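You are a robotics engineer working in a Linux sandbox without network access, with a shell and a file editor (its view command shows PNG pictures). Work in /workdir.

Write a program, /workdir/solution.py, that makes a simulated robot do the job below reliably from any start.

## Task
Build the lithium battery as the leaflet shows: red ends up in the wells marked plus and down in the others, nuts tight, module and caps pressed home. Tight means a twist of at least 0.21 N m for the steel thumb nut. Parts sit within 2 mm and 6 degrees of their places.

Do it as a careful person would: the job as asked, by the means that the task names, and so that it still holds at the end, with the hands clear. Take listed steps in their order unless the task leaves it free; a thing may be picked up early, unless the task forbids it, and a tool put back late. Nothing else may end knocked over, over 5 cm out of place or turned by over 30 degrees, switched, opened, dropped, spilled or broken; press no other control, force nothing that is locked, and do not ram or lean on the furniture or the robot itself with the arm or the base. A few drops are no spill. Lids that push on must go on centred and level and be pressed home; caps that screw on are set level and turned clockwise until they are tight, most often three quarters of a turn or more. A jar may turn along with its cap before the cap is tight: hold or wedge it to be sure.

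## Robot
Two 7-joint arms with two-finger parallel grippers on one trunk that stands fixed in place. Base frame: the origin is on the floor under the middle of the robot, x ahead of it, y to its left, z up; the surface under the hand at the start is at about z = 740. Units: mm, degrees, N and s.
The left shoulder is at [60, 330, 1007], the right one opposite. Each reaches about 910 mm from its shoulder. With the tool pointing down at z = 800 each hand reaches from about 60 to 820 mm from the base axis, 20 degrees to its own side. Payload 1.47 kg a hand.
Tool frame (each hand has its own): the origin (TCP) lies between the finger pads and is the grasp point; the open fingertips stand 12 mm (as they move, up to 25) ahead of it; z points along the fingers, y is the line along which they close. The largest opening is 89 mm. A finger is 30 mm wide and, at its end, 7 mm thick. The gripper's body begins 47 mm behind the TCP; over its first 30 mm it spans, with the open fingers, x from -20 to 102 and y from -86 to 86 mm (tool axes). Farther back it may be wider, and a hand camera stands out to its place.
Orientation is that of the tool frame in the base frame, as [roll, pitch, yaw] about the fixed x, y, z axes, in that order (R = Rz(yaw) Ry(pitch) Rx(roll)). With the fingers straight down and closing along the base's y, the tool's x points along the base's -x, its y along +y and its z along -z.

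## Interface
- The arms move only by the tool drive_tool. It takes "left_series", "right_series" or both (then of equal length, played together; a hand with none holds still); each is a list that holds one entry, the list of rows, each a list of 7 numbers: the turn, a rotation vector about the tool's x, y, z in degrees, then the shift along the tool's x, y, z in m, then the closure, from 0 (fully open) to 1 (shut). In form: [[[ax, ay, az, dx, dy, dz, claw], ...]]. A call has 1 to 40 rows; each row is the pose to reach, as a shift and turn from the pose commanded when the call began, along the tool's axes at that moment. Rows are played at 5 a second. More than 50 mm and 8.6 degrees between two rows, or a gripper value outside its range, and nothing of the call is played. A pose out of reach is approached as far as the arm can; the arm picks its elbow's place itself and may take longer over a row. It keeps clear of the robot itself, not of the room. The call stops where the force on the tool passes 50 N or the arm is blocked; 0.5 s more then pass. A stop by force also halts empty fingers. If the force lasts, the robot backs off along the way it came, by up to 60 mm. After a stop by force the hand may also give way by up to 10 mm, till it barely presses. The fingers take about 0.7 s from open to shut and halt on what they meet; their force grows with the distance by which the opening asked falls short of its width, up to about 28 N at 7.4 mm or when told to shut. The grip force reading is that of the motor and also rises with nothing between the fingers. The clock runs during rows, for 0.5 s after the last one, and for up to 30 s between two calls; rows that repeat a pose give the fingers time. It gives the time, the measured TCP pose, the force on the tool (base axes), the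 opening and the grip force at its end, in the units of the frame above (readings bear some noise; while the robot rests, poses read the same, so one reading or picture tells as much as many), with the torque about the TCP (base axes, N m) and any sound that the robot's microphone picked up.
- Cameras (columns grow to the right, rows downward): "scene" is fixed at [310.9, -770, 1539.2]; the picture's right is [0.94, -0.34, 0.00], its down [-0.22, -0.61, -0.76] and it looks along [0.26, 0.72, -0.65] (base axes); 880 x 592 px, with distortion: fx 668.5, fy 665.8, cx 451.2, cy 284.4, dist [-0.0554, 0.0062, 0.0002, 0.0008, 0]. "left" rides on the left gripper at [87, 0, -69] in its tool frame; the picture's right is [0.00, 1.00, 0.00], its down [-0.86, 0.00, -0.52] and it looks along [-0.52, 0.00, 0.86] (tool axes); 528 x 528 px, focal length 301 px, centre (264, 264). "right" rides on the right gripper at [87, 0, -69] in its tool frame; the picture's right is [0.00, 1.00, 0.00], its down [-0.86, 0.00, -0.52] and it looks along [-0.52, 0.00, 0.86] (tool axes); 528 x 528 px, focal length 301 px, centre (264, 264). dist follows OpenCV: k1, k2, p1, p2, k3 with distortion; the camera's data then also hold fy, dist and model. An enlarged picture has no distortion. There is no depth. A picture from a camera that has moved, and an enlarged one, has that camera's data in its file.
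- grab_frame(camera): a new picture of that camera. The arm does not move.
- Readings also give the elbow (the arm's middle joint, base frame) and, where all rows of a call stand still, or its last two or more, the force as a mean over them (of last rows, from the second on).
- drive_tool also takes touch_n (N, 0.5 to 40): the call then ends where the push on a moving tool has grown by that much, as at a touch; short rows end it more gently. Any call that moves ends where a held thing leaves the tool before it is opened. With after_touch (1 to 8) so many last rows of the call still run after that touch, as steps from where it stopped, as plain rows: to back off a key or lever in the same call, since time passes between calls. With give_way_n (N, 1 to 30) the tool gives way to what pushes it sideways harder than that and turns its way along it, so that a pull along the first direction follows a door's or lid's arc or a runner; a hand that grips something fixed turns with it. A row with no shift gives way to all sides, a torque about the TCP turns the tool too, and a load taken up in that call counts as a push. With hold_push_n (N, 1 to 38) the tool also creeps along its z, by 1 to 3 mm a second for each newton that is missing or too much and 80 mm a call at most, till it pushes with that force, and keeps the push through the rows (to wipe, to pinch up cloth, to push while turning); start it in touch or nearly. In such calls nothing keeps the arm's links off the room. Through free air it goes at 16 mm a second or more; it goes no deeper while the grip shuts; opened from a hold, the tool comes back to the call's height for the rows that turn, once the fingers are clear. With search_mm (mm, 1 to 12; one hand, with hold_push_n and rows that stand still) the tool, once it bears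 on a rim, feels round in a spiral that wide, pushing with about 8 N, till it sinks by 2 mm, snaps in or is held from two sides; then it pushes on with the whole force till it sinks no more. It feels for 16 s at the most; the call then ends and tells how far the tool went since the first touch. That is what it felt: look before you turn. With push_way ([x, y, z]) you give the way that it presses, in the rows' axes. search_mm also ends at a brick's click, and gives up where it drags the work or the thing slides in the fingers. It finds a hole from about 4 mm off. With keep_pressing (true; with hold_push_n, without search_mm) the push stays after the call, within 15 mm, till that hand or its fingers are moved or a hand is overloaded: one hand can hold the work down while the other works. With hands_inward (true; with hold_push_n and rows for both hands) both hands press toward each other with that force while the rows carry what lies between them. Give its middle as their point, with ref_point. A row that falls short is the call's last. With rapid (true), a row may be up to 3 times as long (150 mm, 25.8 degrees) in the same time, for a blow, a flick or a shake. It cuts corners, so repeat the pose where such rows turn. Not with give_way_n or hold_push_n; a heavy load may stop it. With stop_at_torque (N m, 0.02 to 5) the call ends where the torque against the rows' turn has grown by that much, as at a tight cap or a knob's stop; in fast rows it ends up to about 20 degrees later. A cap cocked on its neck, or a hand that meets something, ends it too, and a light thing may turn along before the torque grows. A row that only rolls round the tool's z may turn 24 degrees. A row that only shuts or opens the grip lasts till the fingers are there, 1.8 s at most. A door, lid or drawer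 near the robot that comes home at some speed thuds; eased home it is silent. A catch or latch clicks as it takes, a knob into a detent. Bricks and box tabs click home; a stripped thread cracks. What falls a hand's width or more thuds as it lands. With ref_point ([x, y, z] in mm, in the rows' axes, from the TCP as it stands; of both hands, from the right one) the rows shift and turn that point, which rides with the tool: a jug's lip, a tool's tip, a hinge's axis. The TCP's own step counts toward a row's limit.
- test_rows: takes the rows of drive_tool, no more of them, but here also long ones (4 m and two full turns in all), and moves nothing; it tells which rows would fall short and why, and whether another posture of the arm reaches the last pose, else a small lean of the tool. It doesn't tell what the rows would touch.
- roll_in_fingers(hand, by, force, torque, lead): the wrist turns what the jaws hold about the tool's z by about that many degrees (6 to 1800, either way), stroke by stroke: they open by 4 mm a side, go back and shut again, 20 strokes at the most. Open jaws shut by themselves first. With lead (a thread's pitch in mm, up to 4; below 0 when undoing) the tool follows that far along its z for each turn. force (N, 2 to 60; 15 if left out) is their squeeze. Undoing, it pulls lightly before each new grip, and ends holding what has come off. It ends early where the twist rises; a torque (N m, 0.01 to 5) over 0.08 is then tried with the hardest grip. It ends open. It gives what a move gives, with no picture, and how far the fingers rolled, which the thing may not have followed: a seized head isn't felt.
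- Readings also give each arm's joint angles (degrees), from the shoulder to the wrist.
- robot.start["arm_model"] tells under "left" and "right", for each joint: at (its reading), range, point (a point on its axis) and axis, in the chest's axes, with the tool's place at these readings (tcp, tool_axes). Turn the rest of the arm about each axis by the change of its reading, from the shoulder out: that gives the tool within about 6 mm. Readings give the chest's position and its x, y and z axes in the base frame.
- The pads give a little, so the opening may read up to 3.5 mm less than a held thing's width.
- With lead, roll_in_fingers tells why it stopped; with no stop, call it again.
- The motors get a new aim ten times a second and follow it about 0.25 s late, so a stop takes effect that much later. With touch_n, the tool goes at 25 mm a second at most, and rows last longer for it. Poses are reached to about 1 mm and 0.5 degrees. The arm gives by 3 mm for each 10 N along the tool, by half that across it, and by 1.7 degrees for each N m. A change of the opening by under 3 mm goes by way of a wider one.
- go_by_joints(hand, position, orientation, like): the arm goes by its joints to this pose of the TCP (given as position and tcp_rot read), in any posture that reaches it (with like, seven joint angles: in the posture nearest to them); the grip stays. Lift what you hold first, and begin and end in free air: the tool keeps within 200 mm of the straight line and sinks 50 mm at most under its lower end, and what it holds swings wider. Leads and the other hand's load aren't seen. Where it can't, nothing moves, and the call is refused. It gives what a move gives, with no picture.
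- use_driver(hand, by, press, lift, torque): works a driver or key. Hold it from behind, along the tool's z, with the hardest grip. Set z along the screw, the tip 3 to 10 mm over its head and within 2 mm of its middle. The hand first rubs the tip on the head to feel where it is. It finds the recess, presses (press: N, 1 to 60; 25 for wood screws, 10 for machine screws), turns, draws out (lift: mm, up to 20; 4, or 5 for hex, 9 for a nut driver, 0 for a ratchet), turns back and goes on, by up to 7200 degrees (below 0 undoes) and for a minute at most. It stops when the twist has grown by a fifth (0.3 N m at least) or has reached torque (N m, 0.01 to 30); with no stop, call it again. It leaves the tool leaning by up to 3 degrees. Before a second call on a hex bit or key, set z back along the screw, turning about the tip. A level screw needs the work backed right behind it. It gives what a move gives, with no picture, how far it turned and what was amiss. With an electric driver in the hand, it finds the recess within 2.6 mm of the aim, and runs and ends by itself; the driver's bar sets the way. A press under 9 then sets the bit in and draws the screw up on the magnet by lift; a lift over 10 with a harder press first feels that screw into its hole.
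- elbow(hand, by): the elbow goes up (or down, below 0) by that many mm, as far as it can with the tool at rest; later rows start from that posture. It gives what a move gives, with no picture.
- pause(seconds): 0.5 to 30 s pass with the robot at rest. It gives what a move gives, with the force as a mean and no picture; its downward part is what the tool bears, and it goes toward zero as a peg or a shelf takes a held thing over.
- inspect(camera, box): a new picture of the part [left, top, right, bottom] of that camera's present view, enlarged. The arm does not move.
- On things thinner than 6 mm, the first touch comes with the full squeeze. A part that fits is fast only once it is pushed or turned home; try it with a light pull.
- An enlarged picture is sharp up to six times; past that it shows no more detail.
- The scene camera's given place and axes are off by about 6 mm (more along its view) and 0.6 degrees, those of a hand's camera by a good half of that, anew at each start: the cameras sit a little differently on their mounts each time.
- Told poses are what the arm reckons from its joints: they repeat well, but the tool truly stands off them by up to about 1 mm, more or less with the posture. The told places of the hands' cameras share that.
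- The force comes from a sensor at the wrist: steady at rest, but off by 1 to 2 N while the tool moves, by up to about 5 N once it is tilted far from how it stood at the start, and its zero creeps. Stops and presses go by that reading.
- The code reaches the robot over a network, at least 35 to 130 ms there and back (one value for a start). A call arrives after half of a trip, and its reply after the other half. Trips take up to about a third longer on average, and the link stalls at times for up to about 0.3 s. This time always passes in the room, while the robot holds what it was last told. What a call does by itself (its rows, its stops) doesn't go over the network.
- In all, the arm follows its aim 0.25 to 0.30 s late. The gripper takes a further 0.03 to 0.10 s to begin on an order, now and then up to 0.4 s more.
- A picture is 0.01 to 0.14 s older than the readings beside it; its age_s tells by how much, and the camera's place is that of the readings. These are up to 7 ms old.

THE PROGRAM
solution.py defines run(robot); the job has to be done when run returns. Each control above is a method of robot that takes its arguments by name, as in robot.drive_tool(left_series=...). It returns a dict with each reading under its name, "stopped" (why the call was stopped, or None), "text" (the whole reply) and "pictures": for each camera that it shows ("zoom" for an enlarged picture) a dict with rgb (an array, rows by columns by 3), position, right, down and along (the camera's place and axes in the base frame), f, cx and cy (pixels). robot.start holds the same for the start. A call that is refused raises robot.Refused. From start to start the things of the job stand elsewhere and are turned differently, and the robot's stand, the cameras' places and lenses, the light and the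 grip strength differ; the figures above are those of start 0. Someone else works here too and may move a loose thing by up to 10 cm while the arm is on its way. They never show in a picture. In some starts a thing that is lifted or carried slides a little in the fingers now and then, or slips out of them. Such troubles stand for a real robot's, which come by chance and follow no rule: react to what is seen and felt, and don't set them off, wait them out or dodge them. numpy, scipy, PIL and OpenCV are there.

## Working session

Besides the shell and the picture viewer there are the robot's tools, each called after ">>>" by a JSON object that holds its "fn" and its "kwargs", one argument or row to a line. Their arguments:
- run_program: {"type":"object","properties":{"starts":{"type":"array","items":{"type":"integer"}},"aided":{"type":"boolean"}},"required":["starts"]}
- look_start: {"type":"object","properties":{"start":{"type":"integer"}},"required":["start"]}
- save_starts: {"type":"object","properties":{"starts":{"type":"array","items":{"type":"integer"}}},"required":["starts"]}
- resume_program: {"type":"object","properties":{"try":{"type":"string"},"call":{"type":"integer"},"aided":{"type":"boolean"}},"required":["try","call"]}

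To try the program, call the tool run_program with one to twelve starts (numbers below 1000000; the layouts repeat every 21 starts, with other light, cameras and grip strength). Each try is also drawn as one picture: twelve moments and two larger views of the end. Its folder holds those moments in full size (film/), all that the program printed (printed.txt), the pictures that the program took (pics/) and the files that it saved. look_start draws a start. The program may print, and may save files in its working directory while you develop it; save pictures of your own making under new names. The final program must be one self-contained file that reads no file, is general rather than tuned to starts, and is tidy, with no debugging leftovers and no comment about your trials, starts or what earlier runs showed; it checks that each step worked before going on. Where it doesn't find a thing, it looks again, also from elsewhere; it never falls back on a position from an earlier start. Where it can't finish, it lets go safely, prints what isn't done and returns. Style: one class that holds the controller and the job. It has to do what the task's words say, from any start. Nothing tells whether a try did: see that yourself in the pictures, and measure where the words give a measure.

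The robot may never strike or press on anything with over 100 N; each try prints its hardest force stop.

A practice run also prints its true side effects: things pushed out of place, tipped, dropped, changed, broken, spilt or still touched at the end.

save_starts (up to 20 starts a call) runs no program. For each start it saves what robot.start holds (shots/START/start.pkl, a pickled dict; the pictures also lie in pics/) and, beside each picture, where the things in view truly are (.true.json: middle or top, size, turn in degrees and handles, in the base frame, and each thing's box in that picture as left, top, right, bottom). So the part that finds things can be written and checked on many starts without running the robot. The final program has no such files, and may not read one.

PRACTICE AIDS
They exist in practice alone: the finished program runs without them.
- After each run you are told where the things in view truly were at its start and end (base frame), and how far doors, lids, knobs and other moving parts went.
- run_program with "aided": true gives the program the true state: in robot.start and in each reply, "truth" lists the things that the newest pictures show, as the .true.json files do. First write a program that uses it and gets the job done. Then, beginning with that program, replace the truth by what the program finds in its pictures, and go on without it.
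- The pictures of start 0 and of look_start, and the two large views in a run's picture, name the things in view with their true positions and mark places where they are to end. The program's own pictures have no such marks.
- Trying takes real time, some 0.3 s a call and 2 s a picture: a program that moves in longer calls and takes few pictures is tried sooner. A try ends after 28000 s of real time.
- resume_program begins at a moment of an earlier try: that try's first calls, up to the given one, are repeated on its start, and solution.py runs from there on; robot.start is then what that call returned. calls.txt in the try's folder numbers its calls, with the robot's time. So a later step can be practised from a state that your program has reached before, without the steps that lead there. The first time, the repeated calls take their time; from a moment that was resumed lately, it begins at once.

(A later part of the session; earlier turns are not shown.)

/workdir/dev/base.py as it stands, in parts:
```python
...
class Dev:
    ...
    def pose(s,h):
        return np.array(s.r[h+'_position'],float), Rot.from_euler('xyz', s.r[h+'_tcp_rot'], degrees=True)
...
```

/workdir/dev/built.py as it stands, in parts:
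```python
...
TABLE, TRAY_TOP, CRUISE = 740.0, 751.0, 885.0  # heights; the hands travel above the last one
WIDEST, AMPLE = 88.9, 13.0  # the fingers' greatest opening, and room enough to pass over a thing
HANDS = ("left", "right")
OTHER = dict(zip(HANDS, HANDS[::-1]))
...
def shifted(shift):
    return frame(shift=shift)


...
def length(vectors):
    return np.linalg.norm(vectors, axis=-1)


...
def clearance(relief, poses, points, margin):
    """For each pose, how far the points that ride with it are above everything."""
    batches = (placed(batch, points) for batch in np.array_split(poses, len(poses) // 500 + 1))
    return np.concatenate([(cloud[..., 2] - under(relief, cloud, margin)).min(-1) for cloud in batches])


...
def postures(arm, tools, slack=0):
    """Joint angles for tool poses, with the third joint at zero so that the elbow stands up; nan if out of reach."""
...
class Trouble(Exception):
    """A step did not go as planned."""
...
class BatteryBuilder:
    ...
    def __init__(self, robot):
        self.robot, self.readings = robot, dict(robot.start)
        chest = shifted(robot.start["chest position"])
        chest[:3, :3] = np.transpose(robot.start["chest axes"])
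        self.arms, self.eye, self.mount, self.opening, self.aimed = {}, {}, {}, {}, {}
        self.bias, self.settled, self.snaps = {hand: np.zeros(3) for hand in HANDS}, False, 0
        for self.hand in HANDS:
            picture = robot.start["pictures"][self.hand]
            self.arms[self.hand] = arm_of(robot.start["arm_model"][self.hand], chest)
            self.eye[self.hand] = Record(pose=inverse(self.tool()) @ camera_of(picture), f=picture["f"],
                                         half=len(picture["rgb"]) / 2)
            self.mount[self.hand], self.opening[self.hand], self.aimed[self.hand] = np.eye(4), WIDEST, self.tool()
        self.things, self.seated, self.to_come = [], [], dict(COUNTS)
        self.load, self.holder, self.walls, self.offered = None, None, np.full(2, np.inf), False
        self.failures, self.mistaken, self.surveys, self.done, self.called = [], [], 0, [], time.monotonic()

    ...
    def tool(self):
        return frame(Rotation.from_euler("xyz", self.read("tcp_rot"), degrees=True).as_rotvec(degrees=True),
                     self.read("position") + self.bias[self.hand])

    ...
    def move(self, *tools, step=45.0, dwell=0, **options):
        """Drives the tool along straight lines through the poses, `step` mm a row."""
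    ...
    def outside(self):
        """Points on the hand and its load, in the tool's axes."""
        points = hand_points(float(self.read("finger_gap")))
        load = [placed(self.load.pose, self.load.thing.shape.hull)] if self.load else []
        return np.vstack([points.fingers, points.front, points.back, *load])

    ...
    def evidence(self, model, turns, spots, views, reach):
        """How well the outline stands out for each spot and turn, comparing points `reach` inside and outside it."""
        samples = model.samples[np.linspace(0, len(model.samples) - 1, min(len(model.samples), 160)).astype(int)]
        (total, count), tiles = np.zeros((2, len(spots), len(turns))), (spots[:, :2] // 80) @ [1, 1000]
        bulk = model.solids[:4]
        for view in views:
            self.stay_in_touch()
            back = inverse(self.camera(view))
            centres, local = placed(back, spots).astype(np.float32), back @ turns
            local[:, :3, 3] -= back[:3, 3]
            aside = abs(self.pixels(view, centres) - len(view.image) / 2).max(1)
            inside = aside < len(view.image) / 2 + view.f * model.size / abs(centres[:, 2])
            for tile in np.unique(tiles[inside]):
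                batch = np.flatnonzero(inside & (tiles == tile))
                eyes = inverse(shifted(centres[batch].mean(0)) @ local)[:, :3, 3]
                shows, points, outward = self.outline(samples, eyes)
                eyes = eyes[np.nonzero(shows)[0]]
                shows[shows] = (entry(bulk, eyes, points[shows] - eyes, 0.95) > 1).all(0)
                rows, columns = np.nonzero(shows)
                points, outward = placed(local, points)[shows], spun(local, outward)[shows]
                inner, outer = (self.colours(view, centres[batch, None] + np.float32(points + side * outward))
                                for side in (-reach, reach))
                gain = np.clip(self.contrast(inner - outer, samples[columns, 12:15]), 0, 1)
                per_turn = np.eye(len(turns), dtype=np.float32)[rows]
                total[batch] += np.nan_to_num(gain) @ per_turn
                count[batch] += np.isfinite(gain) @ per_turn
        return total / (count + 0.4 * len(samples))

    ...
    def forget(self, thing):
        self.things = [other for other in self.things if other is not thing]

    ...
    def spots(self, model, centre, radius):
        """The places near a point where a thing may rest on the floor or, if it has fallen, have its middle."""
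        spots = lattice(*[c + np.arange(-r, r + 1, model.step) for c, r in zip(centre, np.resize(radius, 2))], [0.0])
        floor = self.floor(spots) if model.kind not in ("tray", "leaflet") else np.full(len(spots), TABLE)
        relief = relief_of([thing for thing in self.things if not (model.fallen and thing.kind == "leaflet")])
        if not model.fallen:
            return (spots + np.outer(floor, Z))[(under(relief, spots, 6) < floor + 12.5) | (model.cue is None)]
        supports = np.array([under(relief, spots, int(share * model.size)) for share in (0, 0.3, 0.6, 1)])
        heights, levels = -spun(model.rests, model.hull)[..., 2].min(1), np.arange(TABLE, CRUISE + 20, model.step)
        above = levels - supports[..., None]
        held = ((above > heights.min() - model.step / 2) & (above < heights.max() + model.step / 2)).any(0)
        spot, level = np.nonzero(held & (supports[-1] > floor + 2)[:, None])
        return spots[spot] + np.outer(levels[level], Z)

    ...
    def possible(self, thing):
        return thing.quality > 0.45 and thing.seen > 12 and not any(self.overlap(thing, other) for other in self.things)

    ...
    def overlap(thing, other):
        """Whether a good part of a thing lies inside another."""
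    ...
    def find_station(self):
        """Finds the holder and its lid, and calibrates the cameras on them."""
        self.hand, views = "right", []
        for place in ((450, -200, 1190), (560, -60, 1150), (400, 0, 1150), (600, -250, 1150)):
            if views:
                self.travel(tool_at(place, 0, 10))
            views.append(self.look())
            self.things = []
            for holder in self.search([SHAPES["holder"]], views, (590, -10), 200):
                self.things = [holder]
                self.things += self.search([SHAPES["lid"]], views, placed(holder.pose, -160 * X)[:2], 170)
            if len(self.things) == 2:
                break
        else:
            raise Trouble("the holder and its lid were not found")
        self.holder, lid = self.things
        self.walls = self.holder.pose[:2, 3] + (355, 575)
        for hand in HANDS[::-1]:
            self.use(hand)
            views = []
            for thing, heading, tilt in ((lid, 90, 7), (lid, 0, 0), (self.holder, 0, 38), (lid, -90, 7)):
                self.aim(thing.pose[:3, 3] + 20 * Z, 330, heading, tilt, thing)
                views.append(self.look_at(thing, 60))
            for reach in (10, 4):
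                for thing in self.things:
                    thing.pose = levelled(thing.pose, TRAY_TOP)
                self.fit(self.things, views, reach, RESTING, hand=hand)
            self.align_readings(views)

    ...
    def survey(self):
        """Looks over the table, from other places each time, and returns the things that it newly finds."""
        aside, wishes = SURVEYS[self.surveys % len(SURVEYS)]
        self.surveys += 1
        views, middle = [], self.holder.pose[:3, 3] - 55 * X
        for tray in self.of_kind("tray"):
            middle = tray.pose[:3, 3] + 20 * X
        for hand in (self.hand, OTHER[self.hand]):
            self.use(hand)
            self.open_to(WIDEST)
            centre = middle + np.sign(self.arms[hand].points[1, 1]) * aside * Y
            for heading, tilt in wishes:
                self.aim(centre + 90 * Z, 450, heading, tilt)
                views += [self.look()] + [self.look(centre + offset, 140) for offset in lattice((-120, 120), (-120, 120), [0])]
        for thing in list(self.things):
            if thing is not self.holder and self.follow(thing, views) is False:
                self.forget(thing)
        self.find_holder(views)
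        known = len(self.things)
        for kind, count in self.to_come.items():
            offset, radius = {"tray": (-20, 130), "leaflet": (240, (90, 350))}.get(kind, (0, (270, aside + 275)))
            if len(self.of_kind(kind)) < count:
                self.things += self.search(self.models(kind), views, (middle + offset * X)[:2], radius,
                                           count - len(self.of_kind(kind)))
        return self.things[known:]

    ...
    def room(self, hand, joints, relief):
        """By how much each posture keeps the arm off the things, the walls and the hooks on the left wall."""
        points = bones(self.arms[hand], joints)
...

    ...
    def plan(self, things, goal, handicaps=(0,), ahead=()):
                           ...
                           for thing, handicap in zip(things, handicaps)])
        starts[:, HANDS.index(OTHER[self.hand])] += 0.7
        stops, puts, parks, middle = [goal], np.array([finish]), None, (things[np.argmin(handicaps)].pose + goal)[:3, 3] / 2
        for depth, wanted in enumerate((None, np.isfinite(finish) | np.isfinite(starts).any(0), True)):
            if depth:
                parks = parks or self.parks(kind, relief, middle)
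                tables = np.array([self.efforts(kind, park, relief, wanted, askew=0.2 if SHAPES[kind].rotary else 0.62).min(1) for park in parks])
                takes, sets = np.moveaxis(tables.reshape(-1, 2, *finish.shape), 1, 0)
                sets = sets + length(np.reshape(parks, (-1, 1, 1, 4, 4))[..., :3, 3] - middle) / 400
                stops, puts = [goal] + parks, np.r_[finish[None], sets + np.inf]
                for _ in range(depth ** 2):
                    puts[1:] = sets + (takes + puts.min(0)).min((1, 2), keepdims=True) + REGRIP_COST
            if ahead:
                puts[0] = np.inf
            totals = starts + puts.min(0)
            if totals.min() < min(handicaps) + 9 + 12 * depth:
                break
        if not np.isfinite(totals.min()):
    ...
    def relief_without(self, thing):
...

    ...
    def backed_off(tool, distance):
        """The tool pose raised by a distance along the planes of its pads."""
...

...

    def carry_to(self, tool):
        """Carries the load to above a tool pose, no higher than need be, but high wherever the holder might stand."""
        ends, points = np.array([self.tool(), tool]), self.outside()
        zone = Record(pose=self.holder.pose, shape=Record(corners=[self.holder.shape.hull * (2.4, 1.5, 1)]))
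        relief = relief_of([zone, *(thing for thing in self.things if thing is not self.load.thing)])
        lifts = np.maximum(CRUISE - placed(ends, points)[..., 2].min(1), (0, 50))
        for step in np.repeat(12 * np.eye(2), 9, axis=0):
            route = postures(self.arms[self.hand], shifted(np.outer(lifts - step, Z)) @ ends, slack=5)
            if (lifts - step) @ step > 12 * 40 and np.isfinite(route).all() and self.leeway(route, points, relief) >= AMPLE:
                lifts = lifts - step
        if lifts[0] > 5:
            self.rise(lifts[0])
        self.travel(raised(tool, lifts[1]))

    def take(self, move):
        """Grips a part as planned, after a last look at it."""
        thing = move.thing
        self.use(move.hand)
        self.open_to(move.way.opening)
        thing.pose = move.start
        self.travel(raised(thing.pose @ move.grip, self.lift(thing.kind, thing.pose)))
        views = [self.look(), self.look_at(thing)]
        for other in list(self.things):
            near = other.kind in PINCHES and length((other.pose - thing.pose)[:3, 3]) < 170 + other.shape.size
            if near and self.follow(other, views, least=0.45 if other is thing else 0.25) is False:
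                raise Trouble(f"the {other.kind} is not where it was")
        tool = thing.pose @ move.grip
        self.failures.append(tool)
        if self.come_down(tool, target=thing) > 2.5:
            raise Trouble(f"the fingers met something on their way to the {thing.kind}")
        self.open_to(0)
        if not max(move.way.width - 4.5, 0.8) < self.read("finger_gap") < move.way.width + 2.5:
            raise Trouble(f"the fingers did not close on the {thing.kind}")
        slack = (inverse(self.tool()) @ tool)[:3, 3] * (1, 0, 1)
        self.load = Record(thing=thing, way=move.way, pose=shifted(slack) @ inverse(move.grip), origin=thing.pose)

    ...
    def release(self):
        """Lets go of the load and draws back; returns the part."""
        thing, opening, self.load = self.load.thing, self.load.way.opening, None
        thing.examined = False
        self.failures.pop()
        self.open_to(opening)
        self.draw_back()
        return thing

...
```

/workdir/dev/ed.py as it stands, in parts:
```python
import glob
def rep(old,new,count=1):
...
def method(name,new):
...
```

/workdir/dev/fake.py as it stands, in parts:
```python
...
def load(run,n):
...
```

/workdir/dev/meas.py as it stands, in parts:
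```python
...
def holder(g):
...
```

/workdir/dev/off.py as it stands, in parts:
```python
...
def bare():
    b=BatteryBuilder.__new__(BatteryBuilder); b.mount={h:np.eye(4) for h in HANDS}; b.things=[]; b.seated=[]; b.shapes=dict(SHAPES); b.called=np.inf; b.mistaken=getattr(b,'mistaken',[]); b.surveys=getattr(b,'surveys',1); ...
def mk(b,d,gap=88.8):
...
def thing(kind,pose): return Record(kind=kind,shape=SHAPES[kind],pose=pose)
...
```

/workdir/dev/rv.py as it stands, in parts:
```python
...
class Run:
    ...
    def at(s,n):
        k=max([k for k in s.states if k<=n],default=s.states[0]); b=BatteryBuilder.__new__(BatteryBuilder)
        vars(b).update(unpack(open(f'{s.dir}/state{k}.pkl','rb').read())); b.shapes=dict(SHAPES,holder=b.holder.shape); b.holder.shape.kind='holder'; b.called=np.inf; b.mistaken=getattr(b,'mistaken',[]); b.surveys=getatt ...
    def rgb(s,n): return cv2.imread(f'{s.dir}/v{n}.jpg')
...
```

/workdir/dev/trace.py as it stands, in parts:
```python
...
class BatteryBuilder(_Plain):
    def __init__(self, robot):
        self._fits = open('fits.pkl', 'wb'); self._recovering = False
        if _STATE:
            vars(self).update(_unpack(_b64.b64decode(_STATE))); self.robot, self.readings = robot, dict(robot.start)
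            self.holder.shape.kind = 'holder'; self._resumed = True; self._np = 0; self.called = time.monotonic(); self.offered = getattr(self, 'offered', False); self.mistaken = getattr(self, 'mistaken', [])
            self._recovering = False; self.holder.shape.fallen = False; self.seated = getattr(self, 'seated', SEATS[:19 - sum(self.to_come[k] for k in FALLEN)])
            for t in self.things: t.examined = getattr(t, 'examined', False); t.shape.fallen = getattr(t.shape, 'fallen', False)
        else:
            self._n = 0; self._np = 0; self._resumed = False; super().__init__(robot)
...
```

View /workdir/view/a.png

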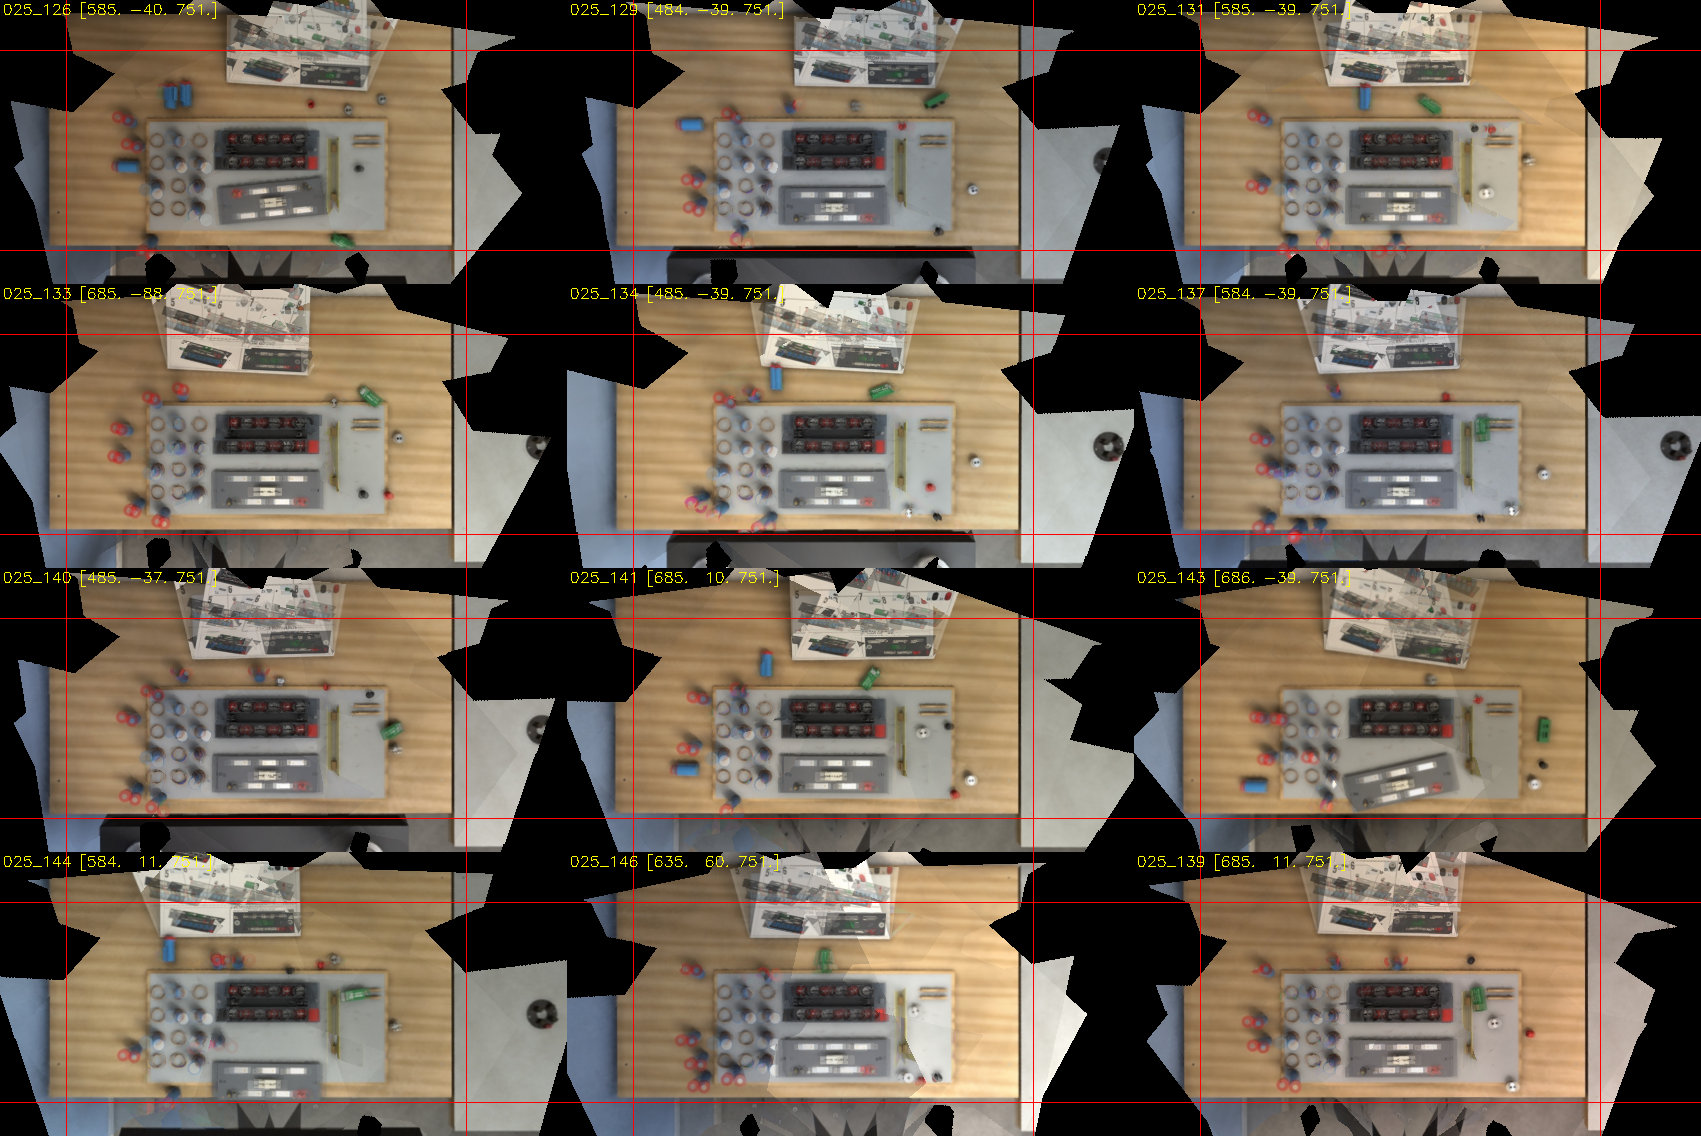

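```bash
cd /workdir; cat runs/02[3-5]*/trace.txt | grep EXAMINED | awk '{k=$2; q=substr($NF,2); t=$(NF-1); if (q+0<0.8) print k,t,q}' | sort | uniq -c | awk '{printf "%s %s %s; ",$2,$3,$4}'; echo; cat runs/02[3-5]*/trace.txt | grep -c EXAMINED; cat runs/025*/trace.txt | grep -E "search (nut|module|red cap|black cap|cell|divider) v\[3[0-9]," | grep -oE "search [a-z ]+ v|q0\.[0-7][0-9]" | tr '\n' ' ' | sed 's/search/\n/g' | grep q0 | tr '\n' ';'
```

```text
cell t90 0.77; cell t90 0.78; module t90 0.65; module t90 0.69; nut t180 0.52; nut t65 0.79; 
161
 cell v q0.79 q0.78 q0.76 q0.75 q0.71 q0.75 ; module v q0.77 ; nut v q0.72 ; cell v q0.71 q0.79 q0.77 q0.73 q0.75 q0.65 ; nut v q0.78 ; cell v q0.77 q0.77 q0.73 q0.77 ; nut v q0.77 ; cell v q0.79 q0.77 q0.74 ; cell v q0.78 q0.77 q0.72 q0.73 q0.71 q0.68 ; cell v q0.77 q0.71 q0.74 q0.76 q0.76 ; cell v q0.76 q0.68 ; cell v q0.78 q0.77 q0.78 q0.79 q0.73 ; nut v q0.77 ; cell v q0.78 q0.74 q0.78 q0.75 q0.75 q0.66 ; cell v q0.79 q0.77 q0.70 q0.76 q0.75 q0.70 q0.75 q0.65 q0.69 q0.60 ; cell v q0.76 q0.77 q0.69 q0.76 q0.71 q0.72 q0.58 ; nut v q0.66 ; cell v q0.71 q0.72 q0.78 q0.74 q0.64 ;
```

```bash
cd /workdir/dev; cat > e31.py <<'EOF'
from ed import *
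rep('''            for tile in np.unique(tiles[inside]):
                batch = np.flatnonzero(inside & (tiles == tile))
''','''            groups = [np.flatnonzero(inside & (tiles == tile)) for tile in np.unique(tiles[inside])]
            for batch in (part for group in groups for part in np.array_split(group, len(group) * len(turns) // 15000 + 1)):
''')
rep('''        self.load, self.holder, self.walls, self.offered = None, None, np.full(2, np.inf), False
''','''        self.load, self.holder, self.offered = None, None, False
        self.walls, self.brink = np.full(2, np.inf), -np.inf
''')
rep('''        self.walls = self.holder.pose[:2, 3] + (355, 575)
''','''        self.walls, self.brink = self.holder.pose[:2, 3] + (355, 575), self.holder.pose[0, 3] - 285
''')
rep('''        floor = self.floor(spots) if model.kind not in''','''        spots = spots[spots[:, 0] > self.brink + 5]
        floor = self.floor(spots) if model.kind not in''')
rep('''        return thing.quality > 0.45 and thing.seen > 12 and not any(self.overlap(thing, other) for other in self.things)''',
'''        return (thing.quality > 0.45 and thing.seen > 12 and thing.pose[0, 3] > self.brink
                and not any(self.overlap(thing, other) for other in self.things))''')
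rep('''                sets = sets + length(np.reshape(parks, (-1, 1, 1, 4, 4))[..., :3, 3] - middle) / 400
''','''                places = np.reshape(parks, (-1, 1, 1, 4, 4))[..., :3, 3]
                sets = sets + length(places - middle) / 400 + 1.5 * (places[..., 0] < self.brink + SAFELY_IN)
''')
rep('''WIDEST, AMPLE = 88.9, 13.0  # the fingers' greatest opening, and room enough to pass over a thing
''','''WIDEST = 88.9  # the fingers' greatest opening
AMPLE, SAFELY_IN = 13.0, 110.0  # room enough above a thing, and from the table's front edge
''')
rep('''    def carry_to(self, tool):
        """Carries the load to above a tool pose, no higher than need be, but high wherever the holder might stand."""
''','''    def leave_brink(self):
        """Takes a load that stands near the table's front edge inward, as far as there is room."""
        start, relief = self.backed_off(self.tool(), 24), self.relief_without(self.load.thing)
        for inward in np.arange(self.brink + SAFELY_IN - self.load.thing.pose[0, 3], 20, -10):
            way = shifted(np.linspace(0 * X, inward * (X + Z / 3), 9)) @ start
            if (clearance(relief, way, self.outside(), 6).min() > 4
                    and np.isfinite(postures(self.arms[self.hand], way, slack=5)).all()):
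                return self.move(start, way[-1])

    def carry_to(self, tool):
        """Carries the load to above a tool pose, no higher than need be, but high wherever the holder might stand."""
        self.leave_brink()
''')
rep('''        self.failures.append(tool)
        if self.come_down''','''        self.failures.append(tool)
        thing.examined = False
        if self.come_down''')
rep('''            raise Trouble(f"the fingers did not close on the {thing.kind}")''','''            self.forget(thing)
            self.mistaken.append(thing.pose[:3, 3])
            raise Trouble(f"the fingers did not close on the {thing.kind}")''')
rep('''        thing.examined = False
        self.failures.pop()
''','''        self.failures.pop()
''')
EOF
python3 e31.py; sed -i "s/b.holder.shape.fallen=False;/b.holder.shape.fallen=False; b.brink=b.walls[0]-640;/" rv.py; sed -i "s/b.seated=\[\];/b.seated=[]; b.brink=-np.inf;/" off.py; sed -i "s/self._recovering = False; self.holder.shape.fallen = False;/self._recovering = False; self.holder.shape.fallen = False; self.brink = self.walls[0] - 640;/" trace.py; cat t11.py; python3 y2.py 025_131:167
```

```text
"""kinematic run of the whole job on the surveyed layouts"""
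from fake import *
from model import ARM_MODEL
class C(B):
    def examine(s,t):
        s.use_nearer(t.pose[:3,3])
        for w in ((50,0),(-50,0)): s.aim(t.pose[:3,3],250,*w,t)
        t.examined=True
    def plan(s,things,*a,**k):
        t0=time.time(); m=super().plan(things,*a,**k); kind=things[0].kind; A,E=m.start@m.grip,m.end@m.grip
        hold=[c for w in PINCHES[kind] for g,c in zip(w.grips,w.costs) if np.array_equal(g,m.grip)][0]
        txt=f"{m.hand[0]}{angle_between(A[:3,2],-Z):.0f}/{angle_between(E[:3,2],-Z):.0f}"+(f"w{m.way.width:.0f}" if m.way.width!=PINCHES[kind][0].width else '')+(f"h{hold:.1f}" if hold>.7 else '')
        s.picks+=1
        if txt not in ('l0/0','r0/0') or not m.final or s.out[-1:]==['>']: s.out+=[('' if s.out[-1:]==['>'] else ' '+('EARLY' if 'ahead' in k else '')+(kind[:3]+':')*(kind!='cell'))+txt]+['>']*(not m.final and 'ahead' not in k)
        return m
    def go(s,joints,tool=None):
        path=np.linspace(s.read('joint angles'),joints,20); s.worst=min(s.worst,s.room(s.hand,path,relief_of([])).min()); s.close=min(s.close,s.spacing(s.hand,path).min()); super().go(joints,tool)
    def search(s,*a): return []
    def persist(s,step,*a):
        try: step(*a)
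        except Trouble as t:
            s.out.append(f' !!{t}!!'); s.load=None
            if step.__name__=='bring': s.attach(s.of_kind(a[0])[0],a[1])
def ready(l):
    b=C.__new__(C); b.mount={h:np.eye(4) for h in HANDS}; b.things=[Record(kind=k,shape=SHAPES[k],pose=p,examined=False) for k,p in pickle.load(open(f'/workdir/dev/sv{l}.pkl','rb'))]
    b.arms={h:arm_of(ARM_MODEL[h],shifted(1007.1*Z)) for h in HANDS}; b.eye=Run('023_2').at(0).eye; b.robot=Fake(b); b.readings=b.robot.reply(); b.bias={h:np.zeros(3) for h in HANDS}; b.aimed=dict(b.robot.T)
    b.settled=True; b.offered=False; b.called=np.inf; b.snaps=0; b.hand='right'; b.opening={h:WIDEST for h in HANDS}; b.to_come=dict(COUNTS); b.load=None; b.holder=b.of_kind('holder')[0]
    b.walls=b.holder.pose[:2,3]+(355,575); b.failures=[]; b.mistaken=[]; b.surveys=0; b.done=[]; b.out=[]; b.picks=0; b.worst=b.close=999; return b
if __name__=='__main__':
  for l in map(int,sys.argv[1:]):
    b=ready(l); t0=time.time(); lid=b.of_kind('lid')[0]
    for hand in HANDS[::-1]:
        b.use(hand)
        for t,h,ti in ((lid, 90, 7), (lid, 0, 0), (b.holder, 0, 38), (lid, -90, 7)): b.aim(t.pose[:3,3]+20*Z,330,h,ti,t)
    for _ in range(4): b.persist(b.survey)
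    for name,*step in b.steps(): b.persist(*step)
    b.rest()
    print(l,b.holder.pose[:2,3].round(),b.picks,f'picks {time.time()-t0:.0f}s room {b.worst:.0f} space {b.close:.0f}',''.join(b.out),flush=True)
025_131:167 171 cell rest 1841 2+4s 231 MB
025_131:167 171 cell fallen 1098 8+3s 316 MB
     [608.  92. 793.] t131 q0.73 n409 m118
```

```bash
cd /workdir; ls; ls src dev | head -120; wc -l src/*.py
```

```text
dev
pics
runs
shots
solution.py
src
start0
trace.txt
view
dev:
base.py
both.sh
build.py
built.py
ds.py
e1.py
e2.py
e3.py
e30.py
e31.py
e4.py
ed.py
fake.py
geo.py
kin.py
lay.py
meas.py
meas2.py
meas3.py
model.py
mont.py
mv.py
off.py
p1.py
p2.py
p3.py
p4.py
p5.py
p6.py
p7.py
rv.py
src_021
src_023
src_025
st0.pkl
st1.pkl
st10.pkl
st11.pkl
st12.pkl
st13.pkl
st14.pkl
st15.pkl
st16.pkl
st17.pkl
st18.pkl
st19.pkl
st2.pkl
st20.pkl
st3.pkl
st4.pkl
st5.pkl
st6.pkl
st7.pkl
st8.pkl
st9.pkl
sv0.pkl
sv1.pkl
sv10.pkl
sv11.pkl
sv12.pkl
sv13.pkl
sv14.pkl
sv15.pkl
sv16.pkl
sv17.pkl
sv18.pkl
sv19.pkl
sv2.pkl
sv20.pkl
sv3.pkl
sv4.pkl
sv5.pkl
sv6.pkl
sv7.pkl
sv8.pkl
sv9.pkl
svold
t1.py
t10.py
t11.py
t12.py
t13.py
t2.py
t3.py
t4.py
t5.py
t6.py
t7.py
t8.py
t9.py
trace.py
tune.py
u1.py
u2.py
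u3.py
u4.py
u5.py
u6.py
u7.py
u8.py
w1.py
w2.py
w3.py
w4.py
w5.py
w6.py
x1.py
x2.py
x3.py
x4.py
x5.py
xp.py
y1.py
y2.py
y3.py
y4.py
z1.py
z2.py

  331 src/a_head.py
  177 src/a_more.py
  134 src/b_core.py
  169 src/c_sight.py
  121 src/d_find.py
  168 src/e_look.py
  134 src/f_plan.py
  453 src/g_job.py
 1687 total
```

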